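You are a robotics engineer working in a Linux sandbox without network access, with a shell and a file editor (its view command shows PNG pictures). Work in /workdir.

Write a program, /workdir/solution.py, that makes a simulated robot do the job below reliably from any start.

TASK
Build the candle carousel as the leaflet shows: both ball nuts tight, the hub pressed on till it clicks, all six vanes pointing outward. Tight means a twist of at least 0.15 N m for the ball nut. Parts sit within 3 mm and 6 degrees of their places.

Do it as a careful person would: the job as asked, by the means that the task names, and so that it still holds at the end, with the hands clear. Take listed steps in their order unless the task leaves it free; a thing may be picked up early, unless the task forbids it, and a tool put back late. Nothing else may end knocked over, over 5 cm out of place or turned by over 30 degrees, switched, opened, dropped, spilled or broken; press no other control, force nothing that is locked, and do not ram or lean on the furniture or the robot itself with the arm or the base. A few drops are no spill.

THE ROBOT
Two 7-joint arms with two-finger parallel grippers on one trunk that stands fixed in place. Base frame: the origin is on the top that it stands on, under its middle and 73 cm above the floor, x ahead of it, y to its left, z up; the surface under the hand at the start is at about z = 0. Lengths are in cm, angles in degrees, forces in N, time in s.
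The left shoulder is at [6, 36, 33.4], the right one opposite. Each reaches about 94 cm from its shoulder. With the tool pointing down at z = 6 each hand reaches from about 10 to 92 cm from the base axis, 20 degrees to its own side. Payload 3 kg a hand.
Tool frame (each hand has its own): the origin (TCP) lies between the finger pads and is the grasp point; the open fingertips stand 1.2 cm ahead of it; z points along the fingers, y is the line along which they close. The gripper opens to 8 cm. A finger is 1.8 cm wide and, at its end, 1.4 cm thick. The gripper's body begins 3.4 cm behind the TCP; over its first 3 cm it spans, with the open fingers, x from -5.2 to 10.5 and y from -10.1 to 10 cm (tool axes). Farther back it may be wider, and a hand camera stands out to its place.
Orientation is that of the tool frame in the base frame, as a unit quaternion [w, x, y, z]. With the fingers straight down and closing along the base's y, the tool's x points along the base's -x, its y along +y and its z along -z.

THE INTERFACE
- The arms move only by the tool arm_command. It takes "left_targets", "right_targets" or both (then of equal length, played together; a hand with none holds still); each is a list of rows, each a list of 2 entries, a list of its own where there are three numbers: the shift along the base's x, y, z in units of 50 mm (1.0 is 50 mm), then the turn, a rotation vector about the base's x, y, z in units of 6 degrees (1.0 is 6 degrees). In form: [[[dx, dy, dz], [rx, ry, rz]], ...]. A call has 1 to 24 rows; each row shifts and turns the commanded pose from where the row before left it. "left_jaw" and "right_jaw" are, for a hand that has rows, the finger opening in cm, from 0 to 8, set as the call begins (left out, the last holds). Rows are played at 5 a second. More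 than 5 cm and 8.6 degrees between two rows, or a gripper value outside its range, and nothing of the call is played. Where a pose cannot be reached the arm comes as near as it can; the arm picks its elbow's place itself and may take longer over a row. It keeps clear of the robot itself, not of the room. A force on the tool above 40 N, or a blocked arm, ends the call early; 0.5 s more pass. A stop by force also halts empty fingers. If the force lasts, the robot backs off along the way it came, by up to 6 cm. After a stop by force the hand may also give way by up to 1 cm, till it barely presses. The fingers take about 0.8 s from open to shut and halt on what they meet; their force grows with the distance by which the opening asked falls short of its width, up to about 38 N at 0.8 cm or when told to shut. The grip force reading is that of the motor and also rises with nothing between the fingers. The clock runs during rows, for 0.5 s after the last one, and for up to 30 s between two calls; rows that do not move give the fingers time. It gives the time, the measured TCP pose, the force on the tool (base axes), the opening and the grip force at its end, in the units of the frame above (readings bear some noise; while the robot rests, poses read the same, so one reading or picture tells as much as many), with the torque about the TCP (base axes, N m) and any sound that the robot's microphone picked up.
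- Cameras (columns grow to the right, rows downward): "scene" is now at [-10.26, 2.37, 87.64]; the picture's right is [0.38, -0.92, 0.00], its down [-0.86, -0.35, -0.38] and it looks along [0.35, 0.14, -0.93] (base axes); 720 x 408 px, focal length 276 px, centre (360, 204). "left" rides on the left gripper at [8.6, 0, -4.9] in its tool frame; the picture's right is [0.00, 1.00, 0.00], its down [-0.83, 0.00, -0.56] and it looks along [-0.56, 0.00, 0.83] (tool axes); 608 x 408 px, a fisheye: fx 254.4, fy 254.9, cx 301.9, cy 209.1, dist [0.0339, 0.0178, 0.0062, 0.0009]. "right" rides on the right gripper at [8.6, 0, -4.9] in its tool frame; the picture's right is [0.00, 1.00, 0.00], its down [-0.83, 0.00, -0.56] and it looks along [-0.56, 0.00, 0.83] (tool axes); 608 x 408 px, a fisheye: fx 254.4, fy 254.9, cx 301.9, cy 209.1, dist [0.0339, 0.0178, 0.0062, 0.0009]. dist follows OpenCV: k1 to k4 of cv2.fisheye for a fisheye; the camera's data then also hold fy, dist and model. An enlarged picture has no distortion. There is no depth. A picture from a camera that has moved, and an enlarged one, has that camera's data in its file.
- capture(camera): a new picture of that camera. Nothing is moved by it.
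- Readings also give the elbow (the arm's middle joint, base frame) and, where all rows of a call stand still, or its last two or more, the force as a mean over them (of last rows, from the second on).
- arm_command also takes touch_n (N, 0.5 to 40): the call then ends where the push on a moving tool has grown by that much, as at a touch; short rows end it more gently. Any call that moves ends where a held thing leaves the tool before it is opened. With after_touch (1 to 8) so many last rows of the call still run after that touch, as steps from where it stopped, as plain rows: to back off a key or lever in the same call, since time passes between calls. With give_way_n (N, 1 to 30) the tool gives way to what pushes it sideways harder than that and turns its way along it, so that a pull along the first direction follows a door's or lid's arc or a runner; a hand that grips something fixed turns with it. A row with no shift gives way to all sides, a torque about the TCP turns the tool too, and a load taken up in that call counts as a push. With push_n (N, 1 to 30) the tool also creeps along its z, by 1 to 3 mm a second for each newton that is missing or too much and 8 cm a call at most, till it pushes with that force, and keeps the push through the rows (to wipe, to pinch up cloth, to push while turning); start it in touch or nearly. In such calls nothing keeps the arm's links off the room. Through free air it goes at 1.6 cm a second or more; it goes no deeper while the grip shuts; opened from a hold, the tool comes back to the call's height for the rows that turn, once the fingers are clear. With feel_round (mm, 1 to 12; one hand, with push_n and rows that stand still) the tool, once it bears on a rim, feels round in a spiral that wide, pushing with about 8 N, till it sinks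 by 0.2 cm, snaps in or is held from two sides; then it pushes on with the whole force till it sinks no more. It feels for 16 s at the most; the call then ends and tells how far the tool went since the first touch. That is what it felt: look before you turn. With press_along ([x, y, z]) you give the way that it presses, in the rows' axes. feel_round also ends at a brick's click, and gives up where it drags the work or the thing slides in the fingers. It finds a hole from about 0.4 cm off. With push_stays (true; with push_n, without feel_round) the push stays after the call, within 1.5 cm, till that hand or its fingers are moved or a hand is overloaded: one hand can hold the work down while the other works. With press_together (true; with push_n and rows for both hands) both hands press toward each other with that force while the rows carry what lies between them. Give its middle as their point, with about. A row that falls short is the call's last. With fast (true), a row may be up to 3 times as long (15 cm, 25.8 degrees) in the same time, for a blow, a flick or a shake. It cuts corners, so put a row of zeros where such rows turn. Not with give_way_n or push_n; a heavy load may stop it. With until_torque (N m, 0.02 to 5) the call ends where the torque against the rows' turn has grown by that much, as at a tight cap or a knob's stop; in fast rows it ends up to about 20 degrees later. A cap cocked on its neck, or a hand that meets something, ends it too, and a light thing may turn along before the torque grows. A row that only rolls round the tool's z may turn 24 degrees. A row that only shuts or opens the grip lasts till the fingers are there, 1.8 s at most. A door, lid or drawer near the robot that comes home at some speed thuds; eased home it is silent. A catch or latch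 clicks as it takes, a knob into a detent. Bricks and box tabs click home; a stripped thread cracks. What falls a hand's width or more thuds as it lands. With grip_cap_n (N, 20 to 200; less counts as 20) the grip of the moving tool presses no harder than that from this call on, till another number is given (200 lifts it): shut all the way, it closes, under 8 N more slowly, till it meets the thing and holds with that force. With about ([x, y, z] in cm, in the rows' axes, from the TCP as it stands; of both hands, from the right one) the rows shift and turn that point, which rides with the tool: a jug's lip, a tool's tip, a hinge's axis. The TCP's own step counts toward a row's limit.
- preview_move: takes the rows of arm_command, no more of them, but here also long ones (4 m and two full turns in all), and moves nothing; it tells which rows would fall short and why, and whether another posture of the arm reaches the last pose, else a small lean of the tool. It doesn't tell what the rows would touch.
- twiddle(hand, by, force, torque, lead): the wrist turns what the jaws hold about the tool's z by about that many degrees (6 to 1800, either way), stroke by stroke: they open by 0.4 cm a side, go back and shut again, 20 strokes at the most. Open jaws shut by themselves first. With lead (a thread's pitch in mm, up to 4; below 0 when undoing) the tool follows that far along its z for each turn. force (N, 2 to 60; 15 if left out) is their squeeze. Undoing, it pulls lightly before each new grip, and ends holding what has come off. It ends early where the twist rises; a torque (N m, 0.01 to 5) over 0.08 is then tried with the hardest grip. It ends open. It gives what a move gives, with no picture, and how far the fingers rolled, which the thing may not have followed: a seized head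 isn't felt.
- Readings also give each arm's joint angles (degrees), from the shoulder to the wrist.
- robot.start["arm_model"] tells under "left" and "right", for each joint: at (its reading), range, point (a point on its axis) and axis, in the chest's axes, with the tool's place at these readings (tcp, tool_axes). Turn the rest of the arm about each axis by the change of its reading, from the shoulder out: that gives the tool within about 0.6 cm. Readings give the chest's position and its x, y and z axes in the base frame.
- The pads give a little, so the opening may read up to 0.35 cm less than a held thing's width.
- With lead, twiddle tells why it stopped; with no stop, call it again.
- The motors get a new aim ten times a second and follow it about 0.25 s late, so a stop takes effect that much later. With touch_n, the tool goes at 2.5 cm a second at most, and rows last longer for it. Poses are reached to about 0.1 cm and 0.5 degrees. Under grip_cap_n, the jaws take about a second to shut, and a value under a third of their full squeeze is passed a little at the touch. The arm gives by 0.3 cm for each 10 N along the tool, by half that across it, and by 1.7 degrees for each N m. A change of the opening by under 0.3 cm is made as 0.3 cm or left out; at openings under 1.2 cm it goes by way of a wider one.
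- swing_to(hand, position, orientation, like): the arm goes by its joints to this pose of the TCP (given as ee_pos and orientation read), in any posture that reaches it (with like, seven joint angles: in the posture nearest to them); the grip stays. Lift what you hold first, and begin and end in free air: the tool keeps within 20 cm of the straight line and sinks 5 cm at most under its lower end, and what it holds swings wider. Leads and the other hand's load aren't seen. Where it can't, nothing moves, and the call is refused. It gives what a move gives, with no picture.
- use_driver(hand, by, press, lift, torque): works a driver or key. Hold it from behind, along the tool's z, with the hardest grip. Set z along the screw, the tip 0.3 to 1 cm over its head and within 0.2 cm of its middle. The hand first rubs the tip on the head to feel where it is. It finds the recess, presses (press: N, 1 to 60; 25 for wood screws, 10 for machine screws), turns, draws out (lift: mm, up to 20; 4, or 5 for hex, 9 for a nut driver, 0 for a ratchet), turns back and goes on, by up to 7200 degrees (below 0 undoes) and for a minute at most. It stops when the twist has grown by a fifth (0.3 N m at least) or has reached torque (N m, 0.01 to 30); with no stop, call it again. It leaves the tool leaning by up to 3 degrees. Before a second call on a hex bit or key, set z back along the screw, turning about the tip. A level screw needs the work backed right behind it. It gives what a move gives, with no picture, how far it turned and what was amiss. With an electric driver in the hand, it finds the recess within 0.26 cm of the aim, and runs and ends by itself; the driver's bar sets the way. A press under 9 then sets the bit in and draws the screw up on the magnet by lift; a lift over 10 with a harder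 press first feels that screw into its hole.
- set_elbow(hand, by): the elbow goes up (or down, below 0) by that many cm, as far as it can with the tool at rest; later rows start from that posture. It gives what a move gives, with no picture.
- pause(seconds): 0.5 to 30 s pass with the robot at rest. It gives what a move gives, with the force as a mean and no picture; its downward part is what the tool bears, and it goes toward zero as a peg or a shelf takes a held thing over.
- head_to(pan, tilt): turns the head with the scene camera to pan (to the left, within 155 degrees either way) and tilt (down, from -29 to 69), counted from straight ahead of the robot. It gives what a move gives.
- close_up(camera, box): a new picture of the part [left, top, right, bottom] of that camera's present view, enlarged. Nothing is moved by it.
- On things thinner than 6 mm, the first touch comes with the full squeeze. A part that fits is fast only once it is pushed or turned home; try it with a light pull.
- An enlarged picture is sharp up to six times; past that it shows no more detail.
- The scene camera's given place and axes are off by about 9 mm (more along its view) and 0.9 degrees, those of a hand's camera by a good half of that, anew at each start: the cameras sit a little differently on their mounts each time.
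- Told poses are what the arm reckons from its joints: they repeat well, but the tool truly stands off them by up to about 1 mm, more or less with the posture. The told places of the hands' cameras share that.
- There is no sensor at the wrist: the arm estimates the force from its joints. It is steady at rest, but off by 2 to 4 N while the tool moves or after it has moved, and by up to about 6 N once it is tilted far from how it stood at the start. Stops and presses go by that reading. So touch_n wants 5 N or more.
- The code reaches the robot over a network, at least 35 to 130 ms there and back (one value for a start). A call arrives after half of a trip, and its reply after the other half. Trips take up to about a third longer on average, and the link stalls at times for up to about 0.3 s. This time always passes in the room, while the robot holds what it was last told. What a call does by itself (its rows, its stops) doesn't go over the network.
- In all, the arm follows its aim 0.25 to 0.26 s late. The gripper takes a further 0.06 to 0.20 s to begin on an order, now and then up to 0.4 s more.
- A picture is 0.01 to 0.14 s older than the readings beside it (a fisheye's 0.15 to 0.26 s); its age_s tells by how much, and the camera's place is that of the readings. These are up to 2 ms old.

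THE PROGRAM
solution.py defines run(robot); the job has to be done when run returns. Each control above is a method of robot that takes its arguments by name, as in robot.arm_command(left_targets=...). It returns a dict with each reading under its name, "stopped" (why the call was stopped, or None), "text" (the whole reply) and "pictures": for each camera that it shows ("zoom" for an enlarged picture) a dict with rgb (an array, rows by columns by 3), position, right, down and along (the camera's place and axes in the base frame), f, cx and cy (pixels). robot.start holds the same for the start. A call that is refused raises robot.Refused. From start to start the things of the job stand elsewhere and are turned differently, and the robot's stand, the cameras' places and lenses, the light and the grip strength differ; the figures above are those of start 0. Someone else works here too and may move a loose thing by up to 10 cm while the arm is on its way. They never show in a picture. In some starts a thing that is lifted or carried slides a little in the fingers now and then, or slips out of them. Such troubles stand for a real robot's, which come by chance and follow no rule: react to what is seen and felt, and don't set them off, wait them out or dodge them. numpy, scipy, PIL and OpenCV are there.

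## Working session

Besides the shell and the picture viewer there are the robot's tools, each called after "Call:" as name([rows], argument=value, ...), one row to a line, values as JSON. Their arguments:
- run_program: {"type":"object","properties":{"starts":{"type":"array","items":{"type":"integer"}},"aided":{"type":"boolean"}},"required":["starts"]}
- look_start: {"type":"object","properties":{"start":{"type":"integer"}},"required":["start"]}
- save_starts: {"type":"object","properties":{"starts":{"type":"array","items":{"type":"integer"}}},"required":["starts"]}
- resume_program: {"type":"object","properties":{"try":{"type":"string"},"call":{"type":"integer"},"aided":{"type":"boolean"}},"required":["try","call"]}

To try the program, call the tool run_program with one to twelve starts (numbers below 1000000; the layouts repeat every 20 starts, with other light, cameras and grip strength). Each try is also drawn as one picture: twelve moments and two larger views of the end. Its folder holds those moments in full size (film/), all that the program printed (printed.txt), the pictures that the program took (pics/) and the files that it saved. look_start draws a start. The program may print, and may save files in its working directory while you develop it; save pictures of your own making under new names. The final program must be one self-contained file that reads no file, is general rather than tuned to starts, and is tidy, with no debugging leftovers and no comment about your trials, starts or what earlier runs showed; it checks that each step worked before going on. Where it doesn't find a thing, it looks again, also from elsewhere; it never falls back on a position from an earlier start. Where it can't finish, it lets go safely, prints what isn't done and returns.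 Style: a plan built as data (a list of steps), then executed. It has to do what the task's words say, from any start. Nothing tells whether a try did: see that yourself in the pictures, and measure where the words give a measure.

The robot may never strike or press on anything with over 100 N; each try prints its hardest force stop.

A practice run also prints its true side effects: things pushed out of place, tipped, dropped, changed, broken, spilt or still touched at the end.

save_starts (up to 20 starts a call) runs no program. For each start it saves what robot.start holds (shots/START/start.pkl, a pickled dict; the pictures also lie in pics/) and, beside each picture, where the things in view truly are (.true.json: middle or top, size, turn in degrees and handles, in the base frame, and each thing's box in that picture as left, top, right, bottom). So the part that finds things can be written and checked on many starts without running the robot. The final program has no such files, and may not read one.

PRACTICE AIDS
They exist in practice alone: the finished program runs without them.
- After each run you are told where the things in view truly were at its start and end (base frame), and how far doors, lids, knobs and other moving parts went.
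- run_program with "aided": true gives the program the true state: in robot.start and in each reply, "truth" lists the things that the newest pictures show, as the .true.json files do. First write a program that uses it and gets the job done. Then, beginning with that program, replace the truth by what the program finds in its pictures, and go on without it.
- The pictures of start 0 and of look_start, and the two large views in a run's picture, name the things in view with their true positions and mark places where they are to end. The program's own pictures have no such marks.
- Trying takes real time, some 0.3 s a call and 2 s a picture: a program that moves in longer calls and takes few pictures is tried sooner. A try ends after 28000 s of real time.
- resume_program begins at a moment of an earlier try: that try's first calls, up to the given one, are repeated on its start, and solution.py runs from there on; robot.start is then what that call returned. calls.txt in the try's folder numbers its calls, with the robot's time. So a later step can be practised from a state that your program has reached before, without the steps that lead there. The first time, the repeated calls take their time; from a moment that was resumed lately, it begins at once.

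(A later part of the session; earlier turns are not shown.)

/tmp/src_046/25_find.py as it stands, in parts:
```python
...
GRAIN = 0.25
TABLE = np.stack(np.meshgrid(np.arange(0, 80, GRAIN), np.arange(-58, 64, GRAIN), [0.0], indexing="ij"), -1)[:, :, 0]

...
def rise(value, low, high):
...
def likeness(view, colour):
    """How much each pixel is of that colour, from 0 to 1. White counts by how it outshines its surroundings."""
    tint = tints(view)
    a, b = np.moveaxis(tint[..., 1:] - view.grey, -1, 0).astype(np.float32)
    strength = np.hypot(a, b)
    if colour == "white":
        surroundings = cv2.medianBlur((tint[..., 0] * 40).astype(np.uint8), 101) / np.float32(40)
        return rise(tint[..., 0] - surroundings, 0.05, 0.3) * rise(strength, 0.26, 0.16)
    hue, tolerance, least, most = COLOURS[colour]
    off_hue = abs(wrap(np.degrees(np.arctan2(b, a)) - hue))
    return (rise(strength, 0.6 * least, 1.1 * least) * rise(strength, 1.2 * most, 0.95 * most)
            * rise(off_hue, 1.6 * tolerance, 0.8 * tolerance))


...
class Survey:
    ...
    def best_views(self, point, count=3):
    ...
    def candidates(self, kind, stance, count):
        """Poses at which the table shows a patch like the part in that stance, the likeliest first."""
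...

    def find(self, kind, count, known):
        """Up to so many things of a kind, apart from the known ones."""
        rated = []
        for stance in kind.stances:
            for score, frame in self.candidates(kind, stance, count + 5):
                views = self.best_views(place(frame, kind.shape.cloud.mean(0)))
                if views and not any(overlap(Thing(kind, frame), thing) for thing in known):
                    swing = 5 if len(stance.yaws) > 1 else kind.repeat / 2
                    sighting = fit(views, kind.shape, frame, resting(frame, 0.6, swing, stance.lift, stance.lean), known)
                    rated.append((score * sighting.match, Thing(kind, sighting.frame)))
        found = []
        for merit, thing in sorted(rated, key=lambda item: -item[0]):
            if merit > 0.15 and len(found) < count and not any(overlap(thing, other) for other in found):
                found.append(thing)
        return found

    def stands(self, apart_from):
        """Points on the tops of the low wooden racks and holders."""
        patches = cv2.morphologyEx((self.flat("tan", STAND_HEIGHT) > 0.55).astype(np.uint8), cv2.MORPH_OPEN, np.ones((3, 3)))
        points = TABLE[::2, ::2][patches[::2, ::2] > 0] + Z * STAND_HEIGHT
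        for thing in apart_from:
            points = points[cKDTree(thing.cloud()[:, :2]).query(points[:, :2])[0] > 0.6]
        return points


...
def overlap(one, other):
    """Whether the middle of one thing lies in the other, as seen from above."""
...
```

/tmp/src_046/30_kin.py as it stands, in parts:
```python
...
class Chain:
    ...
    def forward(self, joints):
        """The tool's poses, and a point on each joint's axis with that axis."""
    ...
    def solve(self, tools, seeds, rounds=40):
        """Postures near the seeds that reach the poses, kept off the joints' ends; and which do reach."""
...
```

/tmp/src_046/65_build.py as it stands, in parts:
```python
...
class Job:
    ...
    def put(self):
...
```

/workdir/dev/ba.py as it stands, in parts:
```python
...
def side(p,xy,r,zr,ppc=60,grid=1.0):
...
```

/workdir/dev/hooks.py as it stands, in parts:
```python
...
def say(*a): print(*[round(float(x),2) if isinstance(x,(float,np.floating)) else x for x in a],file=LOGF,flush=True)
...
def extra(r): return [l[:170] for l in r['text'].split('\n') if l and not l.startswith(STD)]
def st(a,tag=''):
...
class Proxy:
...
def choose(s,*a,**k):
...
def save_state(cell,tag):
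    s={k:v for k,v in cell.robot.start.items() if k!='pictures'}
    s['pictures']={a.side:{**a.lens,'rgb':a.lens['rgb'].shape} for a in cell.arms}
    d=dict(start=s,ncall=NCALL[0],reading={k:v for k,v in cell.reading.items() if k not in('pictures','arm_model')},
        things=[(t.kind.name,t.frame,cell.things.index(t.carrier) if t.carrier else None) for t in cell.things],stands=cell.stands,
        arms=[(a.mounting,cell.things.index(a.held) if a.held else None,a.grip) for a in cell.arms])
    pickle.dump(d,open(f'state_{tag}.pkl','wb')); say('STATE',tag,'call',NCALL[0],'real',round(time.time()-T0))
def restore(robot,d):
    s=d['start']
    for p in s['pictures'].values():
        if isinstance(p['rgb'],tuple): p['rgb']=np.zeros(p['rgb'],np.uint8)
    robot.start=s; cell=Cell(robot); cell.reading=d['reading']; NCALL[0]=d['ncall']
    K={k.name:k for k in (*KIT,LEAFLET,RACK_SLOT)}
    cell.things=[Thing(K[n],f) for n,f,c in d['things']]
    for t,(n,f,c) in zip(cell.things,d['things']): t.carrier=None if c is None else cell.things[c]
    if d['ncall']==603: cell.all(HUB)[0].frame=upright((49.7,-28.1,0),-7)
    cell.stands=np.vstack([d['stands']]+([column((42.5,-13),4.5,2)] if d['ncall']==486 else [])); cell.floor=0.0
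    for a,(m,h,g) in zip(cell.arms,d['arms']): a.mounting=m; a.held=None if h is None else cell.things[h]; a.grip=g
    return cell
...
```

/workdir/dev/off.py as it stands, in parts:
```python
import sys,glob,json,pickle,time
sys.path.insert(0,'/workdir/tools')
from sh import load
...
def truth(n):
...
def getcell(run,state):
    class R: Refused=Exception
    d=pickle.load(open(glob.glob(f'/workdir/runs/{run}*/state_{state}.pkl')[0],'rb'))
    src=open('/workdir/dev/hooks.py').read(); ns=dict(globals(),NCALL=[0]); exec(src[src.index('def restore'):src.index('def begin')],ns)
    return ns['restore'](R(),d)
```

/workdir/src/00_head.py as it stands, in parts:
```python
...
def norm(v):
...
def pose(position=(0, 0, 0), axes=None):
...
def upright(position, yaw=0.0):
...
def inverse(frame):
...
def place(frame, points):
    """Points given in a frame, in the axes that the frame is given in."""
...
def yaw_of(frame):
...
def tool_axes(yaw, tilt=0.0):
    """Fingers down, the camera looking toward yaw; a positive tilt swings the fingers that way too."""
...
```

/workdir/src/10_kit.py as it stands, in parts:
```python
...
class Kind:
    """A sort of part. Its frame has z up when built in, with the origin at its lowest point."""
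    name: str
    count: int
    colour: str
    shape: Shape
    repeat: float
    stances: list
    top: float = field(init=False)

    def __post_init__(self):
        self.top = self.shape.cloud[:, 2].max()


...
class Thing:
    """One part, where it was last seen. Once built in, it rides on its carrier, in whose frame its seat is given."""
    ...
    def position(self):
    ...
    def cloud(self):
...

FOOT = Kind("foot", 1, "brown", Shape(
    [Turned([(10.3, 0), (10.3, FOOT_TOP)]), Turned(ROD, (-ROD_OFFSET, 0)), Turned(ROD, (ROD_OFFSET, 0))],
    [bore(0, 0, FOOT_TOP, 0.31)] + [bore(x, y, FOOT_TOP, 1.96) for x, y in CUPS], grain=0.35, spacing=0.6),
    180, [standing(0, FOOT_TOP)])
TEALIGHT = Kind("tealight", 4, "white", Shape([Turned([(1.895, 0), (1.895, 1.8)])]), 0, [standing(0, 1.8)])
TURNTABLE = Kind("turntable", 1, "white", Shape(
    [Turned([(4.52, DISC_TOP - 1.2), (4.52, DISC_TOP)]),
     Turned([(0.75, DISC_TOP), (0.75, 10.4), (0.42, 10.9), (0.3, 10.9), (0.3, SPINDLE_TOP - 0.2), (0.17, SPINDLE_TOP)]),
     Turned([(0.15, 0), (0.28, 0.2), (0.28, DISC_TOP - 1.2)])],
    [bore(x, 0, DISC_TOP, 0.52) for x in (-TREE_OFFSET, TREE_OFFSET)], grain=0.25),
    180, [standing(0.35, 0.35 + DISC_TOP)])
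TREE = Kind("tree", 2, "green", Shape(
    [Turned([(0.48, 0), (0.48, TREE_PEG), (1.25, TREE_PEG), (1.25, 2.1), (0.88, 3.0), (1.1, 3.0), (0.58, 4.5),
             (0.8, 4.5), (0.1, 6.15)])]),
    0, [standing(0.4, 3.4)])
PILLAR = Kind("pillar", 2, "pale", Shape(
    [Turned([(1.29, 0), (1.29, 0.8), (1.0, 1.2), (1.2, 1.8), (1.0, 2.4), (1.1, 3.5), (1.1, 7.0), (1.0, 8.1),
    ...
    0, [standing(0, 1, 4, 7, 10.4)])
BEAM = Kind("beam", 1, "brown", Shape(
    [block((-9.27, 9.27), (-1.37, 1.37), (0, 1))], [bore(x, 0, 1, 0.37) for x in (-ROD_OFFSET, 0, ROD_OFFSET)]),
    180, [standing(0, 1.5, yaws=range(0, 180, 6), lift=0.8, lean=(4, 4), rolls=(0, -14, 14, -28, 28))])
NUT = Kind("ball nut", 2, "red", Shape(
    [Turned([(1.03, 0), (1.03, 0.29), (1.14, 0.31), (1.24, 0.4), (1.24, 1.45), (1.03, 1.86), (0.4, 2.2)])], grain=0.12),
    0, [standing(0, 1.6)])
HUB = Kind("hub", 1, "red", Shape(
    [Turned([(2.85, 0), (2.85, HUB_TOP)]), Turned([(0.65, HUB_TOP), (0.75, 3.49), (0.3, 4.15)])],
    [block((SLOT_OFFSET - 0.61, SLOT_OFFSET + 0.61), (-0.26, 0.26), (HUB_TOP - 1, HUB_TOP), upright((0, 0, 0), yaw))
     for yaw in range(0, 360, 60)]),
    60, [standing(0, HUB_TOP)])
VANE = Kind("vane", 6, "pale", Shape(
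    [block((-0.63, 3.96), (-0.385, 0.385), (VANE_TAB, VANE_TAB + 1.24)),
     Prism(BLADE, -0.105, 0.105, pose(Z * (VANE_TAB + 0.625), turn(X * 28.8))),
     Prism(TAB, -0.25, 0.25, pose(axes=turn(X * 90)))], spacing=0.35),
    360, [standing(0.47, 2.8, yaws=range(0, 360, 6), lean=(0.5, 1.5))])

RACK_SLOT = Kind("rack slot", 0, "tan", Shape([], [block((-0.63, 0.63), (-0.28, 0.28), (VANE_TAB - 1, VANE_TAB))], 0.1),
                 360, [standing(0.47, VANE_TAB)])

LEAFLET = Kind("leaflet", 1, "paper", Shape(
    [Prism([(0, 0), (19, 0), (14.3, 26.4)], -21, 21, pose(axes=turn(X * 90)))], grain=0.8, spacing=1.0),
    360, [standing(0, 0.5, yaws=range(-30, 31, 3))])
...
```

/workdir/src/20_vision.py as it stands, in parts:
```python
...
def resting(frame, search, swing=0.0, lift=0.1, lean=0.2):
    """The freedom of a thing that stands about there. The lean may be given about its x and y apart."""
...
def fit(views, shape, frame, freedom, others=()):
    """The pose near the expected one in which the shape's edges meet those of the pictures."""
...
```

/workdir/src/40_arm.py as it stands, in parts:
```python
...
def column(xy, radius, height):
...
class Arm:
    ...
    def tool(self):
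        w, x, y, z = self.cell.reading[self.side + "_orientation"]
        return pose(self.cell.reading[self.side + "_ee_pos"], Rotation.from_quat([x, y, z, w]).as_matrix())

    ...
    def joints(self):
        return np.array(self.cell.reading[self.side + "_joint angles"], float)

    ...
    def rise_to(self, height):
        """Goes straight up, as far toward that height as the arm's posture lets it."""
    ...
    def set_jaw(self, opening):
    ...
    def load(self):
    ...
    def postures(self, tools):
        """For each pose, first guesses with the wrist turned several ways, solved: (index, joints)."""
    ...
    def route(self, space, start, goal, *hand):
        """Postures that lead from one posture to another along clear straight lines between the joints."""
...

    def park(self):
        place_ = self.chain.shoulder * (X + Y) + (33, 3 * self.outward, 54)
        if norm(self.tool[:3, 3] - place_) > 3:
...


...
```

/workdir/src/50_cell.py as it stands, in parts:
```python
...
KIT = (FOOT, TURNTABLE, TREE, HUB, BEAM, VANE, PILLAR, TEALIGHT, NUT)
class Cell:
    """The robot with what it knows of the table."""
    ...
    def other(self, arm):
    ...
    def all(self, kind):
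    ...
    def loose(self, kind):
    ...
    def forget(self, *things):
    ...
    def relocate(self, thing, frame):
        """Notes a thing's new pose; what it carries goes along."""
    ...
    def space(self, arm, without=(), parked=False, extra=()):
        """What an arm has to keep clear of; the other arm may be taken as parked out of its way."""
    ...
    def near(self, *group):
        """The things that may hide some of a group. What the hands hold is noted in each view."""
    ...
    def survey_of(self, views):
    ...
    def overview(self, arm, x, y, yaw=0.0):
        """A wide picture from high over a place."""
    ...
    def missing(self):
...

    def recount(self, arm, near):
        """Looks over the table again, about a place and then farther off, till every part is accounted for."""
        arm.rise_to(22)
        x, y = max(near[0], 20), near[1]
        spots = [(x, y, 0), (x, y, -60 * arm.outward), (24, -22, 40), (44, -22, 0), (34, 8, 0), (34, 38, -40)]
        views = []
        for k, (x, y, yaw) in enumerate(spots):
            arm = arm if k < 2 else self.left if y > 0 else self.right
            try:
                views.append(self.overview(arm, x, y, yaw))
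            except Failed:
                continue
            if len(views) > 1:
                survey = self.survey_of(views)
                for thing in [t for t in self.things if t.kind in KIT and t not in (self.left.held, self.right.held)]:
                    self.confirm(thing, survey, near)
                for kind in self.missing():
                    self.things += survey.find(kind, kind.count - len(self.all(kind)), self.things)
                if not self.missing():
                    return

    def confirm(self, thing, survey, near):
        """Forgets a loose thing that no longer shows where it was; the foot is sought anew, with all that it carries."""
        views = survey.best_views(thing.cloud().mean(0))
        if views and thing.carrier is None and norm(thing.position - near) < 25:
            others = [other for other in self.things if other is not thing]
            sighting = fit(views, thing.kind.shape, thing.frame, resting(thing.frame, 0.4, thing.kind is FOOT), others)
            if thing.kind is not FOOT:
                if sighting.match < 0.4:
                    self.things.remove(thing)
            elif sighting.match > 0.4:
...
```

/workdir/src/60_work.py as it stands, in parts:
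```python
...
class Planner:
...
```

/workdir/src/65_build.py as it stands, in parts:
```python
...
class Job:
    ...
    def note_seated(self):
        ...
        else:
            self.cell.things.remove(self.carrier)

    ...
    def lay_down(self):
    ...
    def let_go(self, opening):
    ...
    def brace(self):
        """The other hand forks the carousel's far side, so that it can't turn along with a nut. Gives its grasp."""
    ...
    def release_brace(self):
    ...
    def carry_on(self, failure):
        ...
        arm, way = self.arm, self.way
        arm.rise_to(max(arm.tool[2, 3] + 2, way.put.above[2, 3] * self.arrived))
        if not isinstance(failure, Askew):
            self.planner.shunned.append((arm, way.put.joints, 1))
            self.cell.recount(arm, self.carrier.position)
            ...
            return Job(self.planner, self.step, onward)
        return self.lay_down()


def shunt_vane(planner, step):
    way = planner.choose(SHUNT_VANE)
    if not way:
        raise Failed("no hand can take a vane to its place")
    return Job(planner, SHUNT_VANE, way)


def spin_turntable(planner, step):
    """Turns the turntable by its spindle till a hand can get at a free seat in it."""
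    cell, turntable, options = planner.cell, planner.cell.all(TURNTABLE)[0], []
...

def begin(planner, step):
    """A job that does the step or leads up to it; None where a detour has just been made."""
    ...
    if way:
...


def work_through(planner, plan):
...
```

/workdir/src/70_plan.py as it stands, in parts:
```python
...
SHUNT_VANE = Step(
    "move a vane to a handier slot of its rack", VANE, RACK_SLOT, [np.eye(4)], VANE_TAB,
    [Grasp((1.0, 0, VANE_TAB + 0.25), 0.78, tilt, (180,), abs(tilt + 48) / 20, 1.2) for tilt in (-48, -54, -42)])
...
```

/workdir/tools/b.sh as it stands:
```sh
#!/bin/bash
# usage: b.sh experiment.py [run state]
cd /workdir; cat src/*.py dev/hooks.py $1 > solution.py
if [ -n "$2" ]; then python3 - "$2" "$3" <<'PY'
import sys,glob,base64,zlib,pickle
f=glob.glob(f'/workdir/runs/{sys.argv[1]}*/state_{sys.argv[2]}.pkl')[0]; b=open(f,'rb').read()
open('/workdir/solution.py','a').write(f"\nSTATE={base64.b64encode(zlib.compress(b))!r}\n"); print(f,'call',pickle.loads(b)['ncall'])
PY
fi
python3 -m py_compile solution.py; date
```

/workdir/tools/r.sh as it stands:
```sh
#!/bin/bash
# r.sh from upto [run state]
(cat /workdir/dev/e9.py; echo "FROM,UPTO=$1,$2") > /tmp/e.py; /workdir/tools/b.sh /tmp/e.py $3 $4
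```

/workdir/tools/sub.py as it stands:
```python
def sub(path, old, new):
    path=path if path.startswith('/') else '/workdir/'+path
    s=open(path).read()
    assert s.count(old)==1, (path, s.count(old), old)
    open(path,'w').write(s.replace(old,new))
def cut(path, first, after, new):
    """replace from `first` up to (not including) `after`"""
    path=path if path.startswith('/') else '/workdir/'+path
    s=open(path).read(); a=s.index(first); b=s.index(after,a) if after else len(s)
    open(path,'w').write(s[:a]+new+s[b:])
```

View /tmp/a.png

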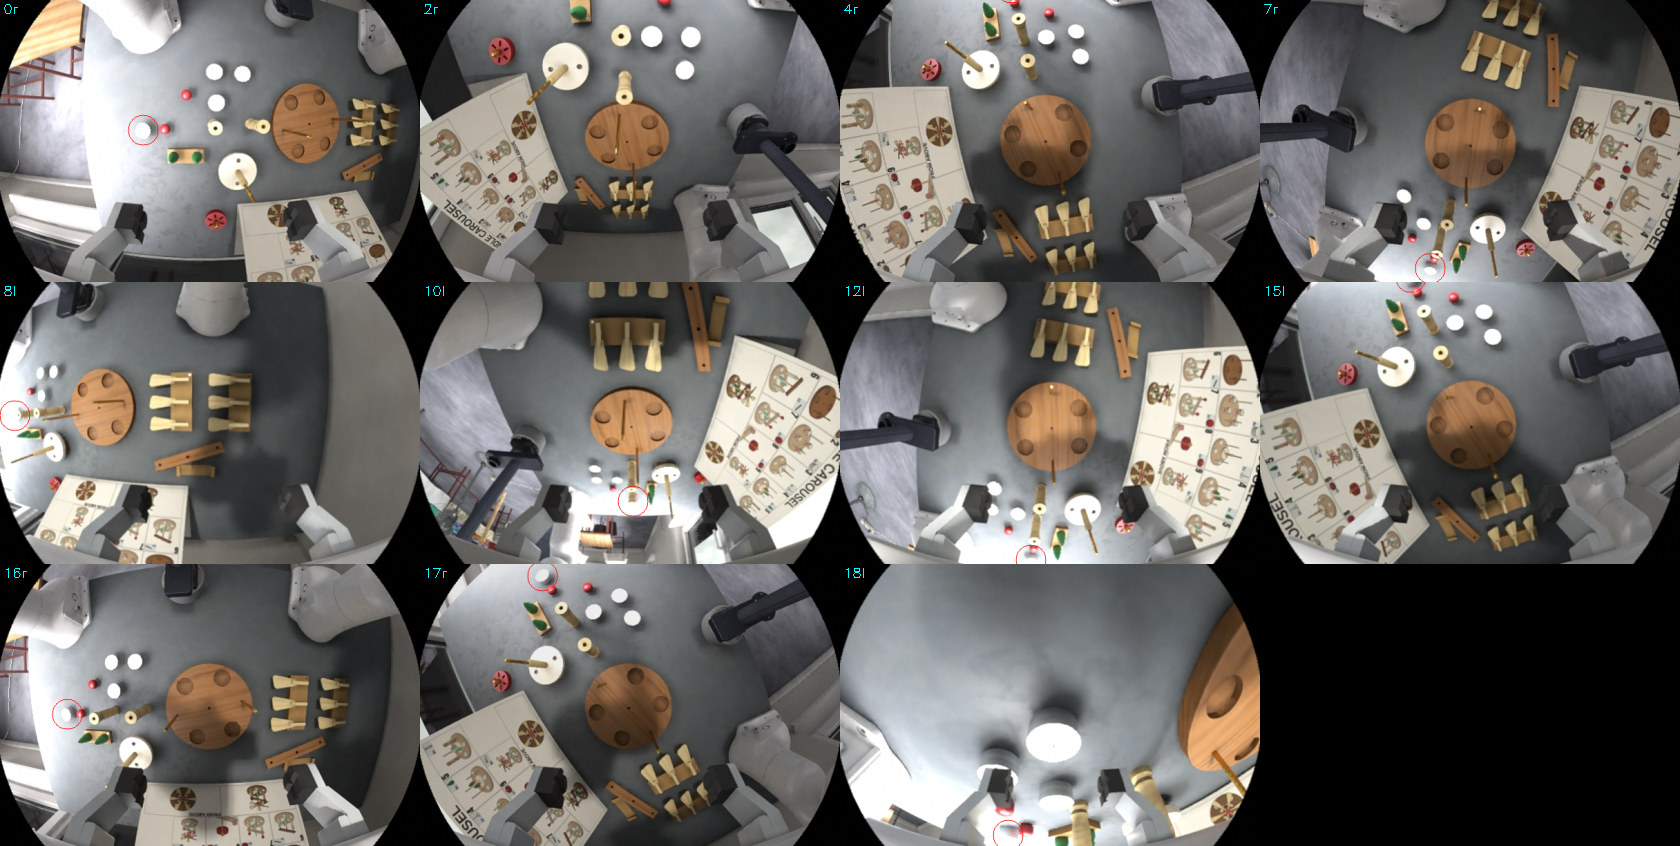

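```bash
cd /workdir; python3 - <<'E'
import sys; sys.path.insert(0,'/workdir/tools')
from sub import *
sub('src/25_find.py','''        return rise(tint[..., 0] - surroundings, 0.05, 0.3) * rise(strength, 0.26, 0.16)''','''        headroom = np.clip(0.8 * (np.log(np.float32(263)) - surroundings), 0.1, 0.3)
        return rise((tint[..., 0] - surroundings) / headroom, 0.17, 1) * rise(strength, 0.26, 0.16)''')
sub('src/25_find.py','''np.arange(0, 80, GRAIN), np.arange(-58, 64, GRAIN)''','''np.arange(0, 70, GRAIN), np.arange(-54, 64, GRAIN)''')
cut('src/25_find.py','    def find(self','    def stands(','''    def rated(self, kind, count, known):
        """What may be things of a kind, apart from the known ones, as (merit, thing); the likeliest first."""
        rated = []
        for stance in kind.stances:
            for score, frame in self.candidates(kind, stance, count + 5):
                views = self.best_views(place(frame, kind.shape.cloud.mean(0)))
                if views and not any(overlap(Thing(kind, frame), thing) for thing in known):
                    swing = 5 if len(stance.yaws) > 1 else kind.repeat / 2
                    sighting = fit(views, kind.shape, frame, resting(frame, 0.6, swing, stance.lift, stance.lean), known)
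                    rated.append((score * sighting.match, Thing(kind, sighting.frame)))
        return sorted(rated, key=lambda item: -item[0])

    def find(self, kind, count, known, least=0.25):
        """Up to so many things of a kind, apart from the known ones."""
        found = []
        for merit, thing in self.rated(kind, count, known):
            if merit > least and len(found) < count and not any(overlap(thing, other) for other in found):
                found.append(thing)
        return found

''')
E
cat > /tmp/s3.py <<'E'
exec(open('/workdir/dev/off.py').read())
for n in sys.argv[1:]:
    c=getcell(f'046_start{n}',0); d=pickle.load(open(f'/workdir/runs/046_start{n}/state_0.pkl','rb'))
    V=[v for v in views(f'046_start{n}') if v.dist is not None and v.meta['call']<=d['ncall']][:8]
    for v in V: v.camera=v.told@(c.left if v.meta['side']=='left' else c.right).mounting
    S=c.survey_of(V); known=c.all(FOOT)+c.all(LEAFLET); o=[]
    for kind in KIT[1:]:
        r=S.rated(kind,kind.count,known); f=[]; rest=[]
        for m,t in r:
            if any(overlap(t,x[1]) for x in f): continue
            f.append((m,t))
        known+=[t for m,t in f[:kind.count] if m>0.15]
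        o.append('%s %.2f/%.2f'%(kind.name[:3],f[kind.count-1][0] if len(f)>=kind.count else 0,f[kind.count][0] if len(f)>kind.count else 0))
        if n=='30' and kind is TEALIGHT: o.append(str([(round(m,2),t.position[:2].round()) for m,t in f]))
    print(n,*o,flush=True)
E
python3 /tmp/s3.py 20 21 22 24 26 27 & python3 /tmp/s3.py 28 29 30 31 32 33; wait
```

```text
28 tur 0.62/0.07 tre 0.47/0.00 hub 0.41/0.09 bea 0.80/0.00 van 0.58/0.00 pil 0.24/0.00 tea 0.55/0.19 bal 0.55/0.20
20 tur 0.64/0.05 tre 0.48/0.00 hub 0.32/0.07 bea 0.80/0.00 van 0.62/0.00 pil 0.30/0.00 tea 0.62/0.13 bal 0.72/0.20
21 tur 0.70/0.04 tre 0.53/0.00 hub 0.19/0.07 bea 0.59/0.00 van 0.60/0.00 pil 0.41/0.00 tea 0.67/0.05 bal 0.72/0.05
29 tur 0.68/0.04 tre 0.53/0.00 hub 0.46/0.06 bea 0.64/0.00 van 0.62/0.00 pil 0.27/0.00 tea 0.58/0.06 bal 0.76/0.00
22 tur 0.69/0.06 tre 0.52/0.00 hub 0.37/0.08 bea 0.59/0.00 van 0.52/0.00 pil 0.41/0.00 tea 0.65/0.07 bal 0.68/0.00
30 tur 0.67/0.04 tre 0.53/0.00 hub 0.45/0.08 bea 0.73/0.12 van 0.57/0.00 pil 0.29/0.00 tea 0.42/0.05 [(np.float32(0.8), array([ 26., -18.])), (np.float32(0.74), array([ 19., -18.])), (np.float32(0.71), array([ 19., -12.])), (np.float32(0.42), array([ 33., -36.])), (np.float32(0.05), array([ 57., -53.])), (np.float32(0.04), array([ 13., -51.])), (np.float32(0.03), array([ 69., -38.]))] bal 0.63/0.20
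24 tur 0.63/0.08 tre 0.47/0.00 hub 0.38/0.08 bea 0.52/0.00 van 0.47/0.00 pil 0.00/0.00 tea 0.56/0.09 bal 0.62/0.05
31 tur 0.69/0.04 tre 0.45/0.00 hub 0.39/0.06 bea 0.73/0.00 van 0.61/0.00 pil 0.37/0.00 tea 0.58/0.13 bal 0.61/0.20
26 tur 0.62/0.06 tre 0.49/0.00 hub 0.41/0.08 bea 0.65/0.00 van 0.51/0.00 pil 0.27/0.00 tea 0.41/0.16 bal 0.62/0.17
32 tur 0.60/0.04 tre 0.46/0.00 hub 0.34/0.07 bea 0.59/0.00 van 0.50/0.00 pil 0.37/0.00 tea 0.64/0.16 bal 0.71/0.23
27 tur 0.65/0.04 tre 0.53/0.00 hub 0.31/0.07 bea 0.66/0.00 van 0.58/0.00 pil 0.30/0.00 tea 0.47/0.16 bal 0.75/0.19
33 tur 0.60/0.06 tre 0.41/0.00 hub 0.36/0.09 bea 0.58/0.00 van 0.47/0.00 pil 0.34/0.00 tea 0.57/0.05 bal 0.67/0.00
```

```bash
cd /workdir; cat > /tmp/m1.py <<'E'
exec(open('/workdir/dev/off.py').read())
for n in (20,24,26):
    T=[]
    with open(f'/workdir/runs/046_start{n}/truth.pkl','rb') as f:
        try:
            while True: T.append(pickle.load(f))
        except EOFError: pass
    t0=[x for x in truth(n)['things']]
    seen=set()
    for call,tr in T:
        tr=tr['things'] if isinstance(tr,dict) else tr
        for x in tr:
            if 'tealight' in x['name'] and x['centre'][2]<1.2 and min(norm(np.array(x['centre'])-y['centre']) for y in t0)>1.5:
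                key=tuple(np.round(x['centre']))
                if key not in seen: seen.add(key); print(n,'call',call,x['name'],x['centre'])
    print([y['centre'][:2] for y in t0 if 'tealight' in y['name']])
E
python3 /tmp/m1.py; for n in 24 26; do grep -n -e 'WAY tea' -e TROUBLE -e 'STATE' runs/046_start$n/log.txt | head -12 | cut -c1-70; done; grep -e 'found.*hub' -e 'WAY hub' runs/046_start20/log.txt | cut -c1-80 | head -4
```

```text
[[16.7, 0.8], [25.9, -2.5], [10.5, -2.3], [10.3, -18.3]]
24 call 57 tall tealight [19.6, -10.2, 1.0]
24 call 58 tall tealight [16.0, -8.6, 1.0]
24 call 445 tall tealight [51.0, -4.8, 1.0]
[[22.5, -11.4], [10.1, -8.3], [12.0, -18.5], [24.1, -33.6]]
26 call 47 tall tealight [23.1, -16.1, 1.0]
26 call 48 tall tealight [24.3, -16.0, 1.0]
[[14.9, 9.8], [16.4, -4.7], [17.1, -16.3], [18.0, -23.2]]
30:STATE 0 call 51 real 165
32:WAY tealight [ 22.56 -11.51   0.1 ] left tilt 0 yaws 0 -13 cost 0.2
39:TROUBLE the tealight is not where it was
40:STATE r1 call 59 real 261
56:WAY tealight [15.98 -8.73  0.05] left tilt -15 yaws -45 -13 cost 1.
90:STATE 1 call 101 real 354
91:WAY tealight [ 12.11 -18.67   0.1 ] left tilt 15 yaws -150 -163 cos
121:STATE 2 call 128 real 455
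122:WAY tealight [ 24.09 -33.67   0.03] right tilt 0 yaws -15 167 cost
135:TROUBLE the right arm refuses to swing there
136:STATE r2 call 137 real 476
151:WAY tealight [ 24.04 -33.67   0.03] right tilt 0 yaws -30 167 cost
25:STATE 0 call 42 real 146
27:WAY tealight [ 17.35 -16.34   0.02] left tilt 0 yaws 90 165 cost 0.
34:TROUBLE the tealight is not where it was
35:STATE r1 call 49 real 171
50:WAY tealight [ 24.36 -16.11   0.04] left tilt 0 yaws -90 -15 cost 0
89:STATE 1 call 98 real 319
90:WAY tealight [ 18.   -23.32  -0.  ] left tilt 0 yaws -120 -15 cost 
126:STATE 2 call 132 real 378
127:WAY tealight [16.56 -4.83  0.08] right tilt 0 yaws 135 165 cost 0.
163:STATE 3 call 167 real 436
164:WAY tealight [15.02  9.69 -0.05] right tilt -15 yaws 45 135 cost 1
197:STATE 4 call 198 real 500
  found [('hub', 50.8, -17.2, -0.0, -3, 0)]
WAY hub [ 50.8  -17.15  -0.  ] left tilt 0 yaws 162 -140 cost 0.24 0.0 0.0 [  50
  found [('hub', 52.9, -25.8, -0.0, -10, 0)]
WAY hub [ 52.91 -25.81  -0.01] left tilt 0 yaws 155 -140 cost 0.34 0.0 0.0 [  53
```

```bash
cd /workdir; python3 - <<'E'
import sys; sys.path.insert(0,'/workdir/tools')
from sub import *
sub('src/25_find.py','''    def find(self, kind, count, known, least=0.25):
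        """Up to so many things of a kind, apart from the known ones."""
        found = []
        for merit, thing in self.rated(kind, count, known):
            if merit > least and''','''    def find(self, kind, count, known, least=0.45):
        """Up to so many things of a kind, apart from the known ones, that show at least that share of their usual merit."""
        found = []
        for merit, thing in self.rated(kind, count, known):
            if merit > least * kind.merit and''')
sub('src/10_kit.py','''    """A sort of part. Its frame has z up when built in, with the origin at its lowest point."""
    name: str
    count: int
    colour: str
''','''    """A sort of part. Its frame has z up when built in, with the origin at its lowest point.
    `merit` tells how well its colour and edges can be expected to show, `repeat` after what turn it looks the same."""
    name: str
    count: int
    colour: str
    merit: float
''')
for name,col,m in (('"foot", 1','brown',0.35),('"tealight", 4','white',0.58),('"turntable", 1','white',0.65),('"tree", 2','green',0.48),('"pillar", 2','pale',0.32),('"beam", 1','brown',0.62),('"ball nut", 2','red',0.68),('"hub", 1','red',0.35),('"vane", 6','pale',0.55),('"rack slot", 0','tan',0.5),('"leaflet", 1','paper',0.33)):
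    sub('src/10_kit.py',f'Kind({name}, "{col}",',f'Kind({name}, "{col}", {m},')
cut('src/50_cell.py','    def recount(','    def confirm(','''    def recount(self, arm, near):
        """Looks over the table again, about a place and then farther off, till every part is accounted for."""
        arm.rise_to(22)
        x, y = np.clip(near[:2], (20, -36), (46, 44))
        spots = [(x, y, 0), (x, y, -60 * arm.outward), (26, -28, 70), (46, -22, 0), (20, 2, 40), (42, 10, 0), (34, 42, -40)]
        views = []
        for k, (x, y, yaw) in enumerate(spots):
            arm = arm if k < 2 else self.left if y > 0 else self.right
            try:
                views.append(self.overview(arm, x, y, yaw))
            except Dropped:
                raise
            except Failed:
                continue
            if len(views) > 1:
                survey = self.survey_of(views)
                for thing in [t for t in self.things if t.kind in KIT and t not in (self.left.held, self.right.held)]:
                    self.confirm(thing, survey, near)
                for kind in self.missing():
                    self.things += survey.find(kind, kind.count - len(self.all(kind)), self.things,
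                                               0.3 if k + 1 == len(spots) else 0.45)
                if not self.missing():
                    return

    def seek_anew(self, kind):
        """Forgets where the loose parts of a kind were taken to be, and looks for them again."""
        self.forget(*self.loose(kind))
        self.recount(self.right, self.all(FOOT)[0].position)

''')
sub('src/50_cell.py','                    self.things.remove(thing)','                    self.forget(thing)')
sub('src/65_build.py','self.cell.things.remove(self.carrier)','self.cell.forget(self.carrier)')
E
cat > src/80_run.py <<'E'


def put_away(planner):
    """Leaves nothing in the fingers and takes both hands out of the way."""
    job = planner.job
    moves = [job.give_up] if job else []
    moves += [move for arm in planner.cell.arms for move in (arm.withdraw, arm.park)]
    for move in moves:
        try:
            move()
        except (Failed, planner.cell.robot.Refused) as failure:
            print(failure)


def run(robot):
    cell = Cell(robot)
    planner = Planner(cell)
    try:
        cell.take_stock()
        work_through(planner, PLAN)
    except (Failed, robot.Refused) as failure:
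        print(f"stopped: {failure}")
    put_away(planner)
    left = undone(cell, PLAN)
    for step in dict.fromkeys(left):
        print(f"not done: {step.text} ({left.count(step)} to go)")
    if not left:
        print("the carousel is built")
E
python3 - <<'E'
import sys; sys.path.insert(0,'/workdir/tools')
from sub import *
sub('src/65_build.py','''        return self.lay_down()

''','''        return self.lay_down()

    def give_up(self):
        """Lets go: of a part that has been started into its seat where it is, of any other on the table."""
        self.release_brace()
        if self.arm.held and (self.entered or self.threaded):
            self.let_go(self.way.grasp.opening)
        elif self.arm.held:
            self.arm.rise_to(self.arm.tool[2, 3] + 3)
            self.lay_down()

''')
sub('src/65_build.py','''        arm.rise_to(max(arm.tool[2, 3] + 2, way.put.above[2, 3] * self.arrived))
''','''        arm.rise_to(max(arm.tool[2, 3] + 2, way.put.above[2, 3] * self.arrived))
        self.arrived = self.threaded = self.entered = False
''')
sub('src/40_arm.py','''    def park(self):''','''    def withdraw(self):
        """Opens empty fingers a little and lifts them off whatever they are round."""
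        if not self.held and self.tool[2, 3] < 26:
            self.set_jaw(self.gap + 0.8)
            self.rise_to(self.tool[2, 3] + 4)

    def park(self):''')
# dev hooks
s=open('/workdir/dev/hooks.py').read()
s=s.replace("things=[(t.kind.name,t.frame,cell.things.index(t.carrier) if t.carrier else None) for t in cell.things],","things=[(t.kind.name,t.frame,cell.things.index(t.carrier) if t.carrier else None) for t in cell.things],seats=[t.seat for t in cell.things],")
s=s.replace("""    if d['ncall']==603: cell.all(HUB)[0].frame=upright((49.7,-28.1,0),-7)
    cell.stands=np.vstack([d['stands']]+([column((42.5,-13),4.5,2)] if d['ncall']==486 else [])); cell.floor=0.0
""","""    cell.stands=d['stands']; cell.floor=0.0
    for k,t in enumerate(cell.things):
        if 'seats' in d: t.seat=d['seats'][k]
        elif t.carrier:
            rel=inverse(t.carrier.frame)@t.frame; st=[s for s in PLAN if s.kind is t.kind][0]
            s0=min(st.seats,key=lambda s:norm(s[:3,3]-rel[:3,3])); t.seat=s0 if t.kind is VANE else upright(s0[:3,3],yaw_of(rel))
""")
s=s.replace("a.held=None if h is None else cell.things[h]; a.grip=g","a.held=None if h is None else cell.things[h]; a.grip=g; a.held_gap=a.gap")
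s=s.replace("[a.mounting","[a.mounting").replace("cell.things.index(a.held) if a.held else None","cell.things.index(a.held) if a.held in cell.things else None")
s=s[:s.index('def begin(')]+'''_undone=undone; DONE=[None]
def undone(cell,plan):
    r=_undone(cell,plan); k=len(plan)-len(r)
    if k!=DONE[0] and cell.things: DONE[0]=k; save_state(cell,k)
    return r
_stock=Cell.take_stock
def take_stock(cell):
    if 'STATE' not in globals(): _stock(cell)
    QUIET[0]=False
Cell.take_stock=take_stock
_print=print
def print(*a,**k):
    if not k: say('SAID',*a)
    _print(*a,**k)
_run=run; _Cell=Cell
def run(robot):
    global Cell,PLAN
    robot=Proxy(robot)
    if 'STATE' in globals():
        cell=restore(robot,pickle.loads(zlib.decompress(base64.b64decode(STATE)))); Cell=lambda r: cell
        if 'tweak' in globals(): tweak(cell)
    PLAN=PLAN[:UPTO]
    try: _run(robot)
    except Exception: say(traceback.format_exc()); raise
    say('END cpu',time.process_time())
UPTO=19
'''
s=s.replace("cell=Cell(robot); cell.reading=d","cell=Cell(robot); cell.reading=d")
open('/workdir/dev/hooks.py','w').write(s)
s=open('/workdir/dev/off.py').read().replace("src.index('def begin')","src.index('_undone=')"); open('/workdir/dev/off.py','w').write(s)
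open('/workdir/tools/r.sh','w').write('''#!/bin/bash
# r.sh upto [run state [extra.py]]
(echo "UPTO=$1"; [ -n "$4" ] && cat $4) > /tmp/e.py; /workdir/tools/b.sh /tmp/e.py $2 $3
''')
E
cat > dev/dry.py <<'E'
exec(open('/workdir/dev/off.py').read())
def setarm(c,a,j):
    T=a.chain.forward(j)[0][0]; x,y,z,w=Rotation.from_matrix(T[:3,:3]).as_quat()
    c.reading.update({a.side+'_ee_pos':T[:3,3].tolist(),a.side+'_orientation':[w,x,y,z],a.side+'_joint angles':list(j)})
def parked(a):
    T=pose(a.chain.shoulder*(X+Y)+(33,3*a.outward,54),tool_axes(0)); j=a.postures(T[None])[1]; return j[abs(j[:,4]).argmin()]
def dry(c,steps,verbose=True):
    p=Planner(c); out=[]
    for step in steps:
        t=time.process_time(); p.shunned=[]
        w=p.choose(step)
        if not w and step.kind is VANE:
            w=p.choose(SHUNT_VANE)
            if w:
                out.append('[shunt%d %s %.1f]'%(w.grasp.tilt,w.carrier.position[:2].round(),w.cost)); setarm(c,w.arm,w.put.joints); w.thing.frame=w.carrier.frame; c.things.remove(w.carrier); w=p.choose(step)
        if not w and step.kind is TREE:
            tt=c.all(TURNTABLE)[0]; f=tt.frame; o=[]
            for a in range(-150,181,30):
                c.relocate(tt,f@upright((0,0,0),a)); w=p.choose(step)
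                if w: o.append((round(w.cost,1),a))
            out.append('[spin %s]'%sorted(o)[:2])
            if o: c.relocate(tt,f@upright((0,0,0),min(o)[1])); w=p.choose(step)
        if not w: out.append('FAIL '+step.kind.name); continue
        if step.leaves: c.things.append(Thing(RACK_SLOT,w.thing.frame))
        o=c.other(w.arm); setarm(c,o,parked(o)); setarm(c,w.arm,w.put.joints)
        b=''
        if step.braces:
            setarm(c,w.arm,w.arm.chain.solve(w.put.tool[None],w.put.joints)[0][0])
            try:
                g,s=p.brace(step,w); b='/%s%d:%.1f'%('b' if g.width>1 else 'rod',g.tilt,s.cost)
                o.route(c.space(o),o.joints,s.joints,g.opening,[])
            except Failed: b+='/NOBRACE'
            setarm(c,w.arm,w.put.joints)
        car=w.carrier; w.thing.frame=car.frame@w.seat; w.thing.carrier=car; w.thing.seat=w.seat
        out.append('%s:%s%d%s/%.1f%s%s'%(step.kind.name[:3],w.arm.side[0],w.grasp.tilt,'R' if w.grasp.yaws==(180,) and step.kind is VANE else '',w.cost,b,'(%ds)'%(time.process_time()-t) if time.process_time()-t>6 else ''))
    return ' '.join(out).replace('np.float64','')
E
cat > /tmp/p8.py <<'E'
exec(open('/workdir/dev/dry.py').read())
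for r in sys.argv[1:]:
    c=getcell('046_start'+r,0); t=time.process_time(); o=dry(c,PLAN[:12]); print(r,o[o.index('tre:') if '[spin' not in o[:o.index('tre:')] else o.index('[spin'):],'cpu %d'%(time.process_time()-t),flush=True)
E
python3 /tmp/p8.py 20 21 22 24 26 27 & python3 /tmp/p8.py 28 29 30 31 32 33; wait
```

```text
20 tre:r-55/2.1 tre:r-55/2.4 pil:r0/1.0 pil:r0/1.1 bea:l0/1.3 bal:r0/0.6/rod55:0.6 bal:l0/1.5/b55:1.3 cpu 23
28 tre:r-55/2.2 tre:r-55/2.2(8s) pil:r0/1.0 pil:r0/1.1 bea:l0/1.5 bal:r0/1.1/rod55:0.6 bal:l0/2.5/b55:1.2 cpu 49
29 tre:l-55/1.7 tre:r-55/2.2 pil:r0/1.0 pil:l0/1.5 bea:l0/0.6 bal:r0/2.2/b35:0.8 bal:l0/0.6/b35:1.1 cpu 31
30 tre:r-55/1.9 tre:r-55/2.8(11s) pil:r0/1.0 pil:r-15/1.7 bea:r0/1.1 bal:r0/1.2/rod55:0.9 bal:l0/1.3/b35:0.9 cpu 31
21 tre:r-55/2.1(10s) [spin [((2.4), 180), ((3.1), 150)]] tre:r-55/2.4(79s) pil:r0/1.1 pil:r0/1.2 bea:l0/1.0 bal:r0/2.2/rod55:0.7 bal:l0/0.7/b35:1.0 cpu 146
22 tre:r-55/3.0 [spin [((2.2), 180), ((2.8), -150)]] tre:r-55/2.2(49s) pil:r0/1.0 pil:r0/1.1 bea:r-20/1.9 bal:r0/0.2/rod55:0.8 bal:l0/1.8/b45:1.2 cpu 75
24 tre:r-55/1.6 tre:r-55/2.2 pil:r0/1.0 pil:l0/1.8 bea:l0/0.6 bal:r0/0.6/rod55:0.7 bal:l0/0.9/b35:1.3 cpu 61
31 [spin [((3.7), -30), ((3.7), 150)]] tre:r-55/3.7(72s) [spin [((4.1), 180)]] tre:l-55/3.7(86s) pil:l0/1.0 pil:r0/1.5 bea:l0/1.5 bal:r0/0.7/rod55:0.6 bal:l0/1.3/b55:1.2 cpu 214
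26 tre:l-55/2.3 tre:r-55/3.3(14s) pil:r0/1.0 pil:r0/1.2 bea:l0/1.7 bal:r0/0.5/b35:0.7 bal:l0/1.3/b55:1.6(6s) cpu 37
32 tre:l-55/2.4 tre:l-55/2.2 pil:l0/1.0 pil:r0/1.5 bea:l0/2.6 bal:r0/0.5/rod55:0.7 FAIL ball nut cpu 41
27 tre:l-55/1.7 tre:l-55/2.7 pil:l0/1.0(8s) pil:r0/1.5 bea:l0/1.3 bal:r0/1.7/rod55:0.7 FAIL ball nut cpu 29
33 tre:r-55/2.4(13s) [spin [((2.0), 180), ((2.7), -150)]] tre:r-55/2.0(44s) pil:r0/1.3 pil:r-15/1.7 bea:l0/0.9 bal:r0/1.8/b35:0.8 FAIL ball nut cpu 98
```

```bash
cd /workdir && wc -l src/*.py dev/*.py && cat tools/r.sh && cat /tmp/p8.py && cat dev/dry.py
```

```text
   107 src/00_head.py
   287 src/10_kit.py
   228 src/20_vision.py
   144 src/25_find.py
    27 src/27_cal.py
    56 src/30_kin.py
   351 src/40_arm.py
   220 src/50_cell.py
   236 src/60_work.py
   434 src/65_build.py
    57 src/70_plan.py
    28 src/80_run.py
    60 dev/ba.py
    25 dev/ba1.py
    25 dev/ba2.py
     9 dev/ba3.py
    24 dev/ba4.py
    16 dev/c1.py
    36 dev/dry.py
    20 dev/e1.py
    33 dev/e2.py
    37 dev/e3.py
    27 dev/e4.py
    18 dev/e5.py
    25 dev/e6.py
    10 dev/e7.py
    20 dev/e8.py
    14 dev/e9.py
    18 dev/f1.py
    40 dev/gn.py
   114 dev/hooks.py
    18 dev/k1.py
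    17 dev/k2.py
    76 dev/lib0.py
    70 dev/off.py
    27 dev/pads.py
    21 dev/shapefit.py
  2975 total
#!/bin/bash
# r.sh upto [run state [extra.py]]
(echo "UPTO=$1"; [ -n "$4" ] && cat $4) > /tmp/e.py; /workdir/tools/b.sh /tmp/e.py $2 $3
exec(open('/workdir/dev/dry.py').read())
for r in sys.argv[1:]:
    c=getcell('046_start'+r,0); t=time.process_time(); o=dry(c,PLAN[:12]); print(r,o[o.index('tre:') if '[spin' not in o[:o.index('tre:')] else o.index('[spin'):],'cpu %d'%(time.process_time()-t),flush=True)
exec(open('/workdir/dev/off.py').read())
def setarm(c,a,j):
    T=a.chain.forward(j)[0][0]; x,y,z,w=Rotation.from_matrix(T[:3,:3]).as_quat()
    c.reading.update({a.side+'_ee_pos':T[:3,3].tolist(),a.side+'_orientation':[w,x,y,z],a.side+'_joint angles':list(j)})
def parked(a):
    T=pose(a.chain.shoulder*(X+Y)+(33,3*a.outward,54),tool_axes(0)); j=a.postures(T[None])[1]; return j[abs(j[:,4]).argmin()]
def dry(c,steps,verbose=True):
    p=Planner(c); out=[]
    for step in steps:
        t=time.process_time(); p.shunned=[]
        w=p.choose(step)
        if not w and step.kind is VANE:
            w=p.choose(SHUNT_VANE)
            if w:
                out.append('[shunt%d %s %.1f]'%(w.grasp.tilt,w.carrier.position[:2].round(),w.cost)); setarm(c,w.arm,w.put.joints); w.thing.frame=w.carrier.frame; c.things.remove(w.carrier); w=p.choose(step)
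        if not w and step.kind is TREE:
            tt=c.all(TURNTABLE)[0]; f=tt.frame; o=[]
            for a in range(-150,181,30):
                c.relocate(tt,f@upright((0,0,0),a)); w=p.choose(step)
                if w: o.append((round(w.cost,1),a))
            out.append('[spin %s]'%sorted(o)[:2])
            if o: c.relocate(tt,f@upright((0,0,0),min(o)[1])); w=p.choose(step)
        if not w: out.append('FAIL '+step.kind.name); continue
        if step.leaves: c.things.append(Thing(RACK_SLOT,w.thing.frame))
        o=c.other(w.arm); setarm(c,o,parked(o)); setarm(c,w.arm,w.put.joints)
        b=''
        if step.braces:
            setarm(c,w.arm,w.arm.chain.solve(w.put.tool[None],w.put.joints)[0][0])
            try:
                g,s=p.brace(step,w); b='/%s%d:%.1f'%('b' if g.width>1 else 'rod',g.tilt,s.cost)
                o.route(c.space(o),o.joints,s.joints,g.opening,[])
            except Failed: b+='/NOBRACE'
            setarm(c,w.arm,w.put.joints)
        car=w.carrier; w.thing.frame=car.frame@w.seat; w.thing.carrier=car; w.thing.seat=w.seat
        out.append('%s:%s%d%s/%.1f%s%s'%(step.kind.name[:3],w.arm.side[0],w.grasp.tilt,'R' if w.grasp.yaws==(180,) and step.kind is VANE else '',w.cost,b,'(%ds)'%(time.process_time()-t) if time.process_time()-t>6 else ''))
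    return ' '.join(out).replace('np.float64','')
```

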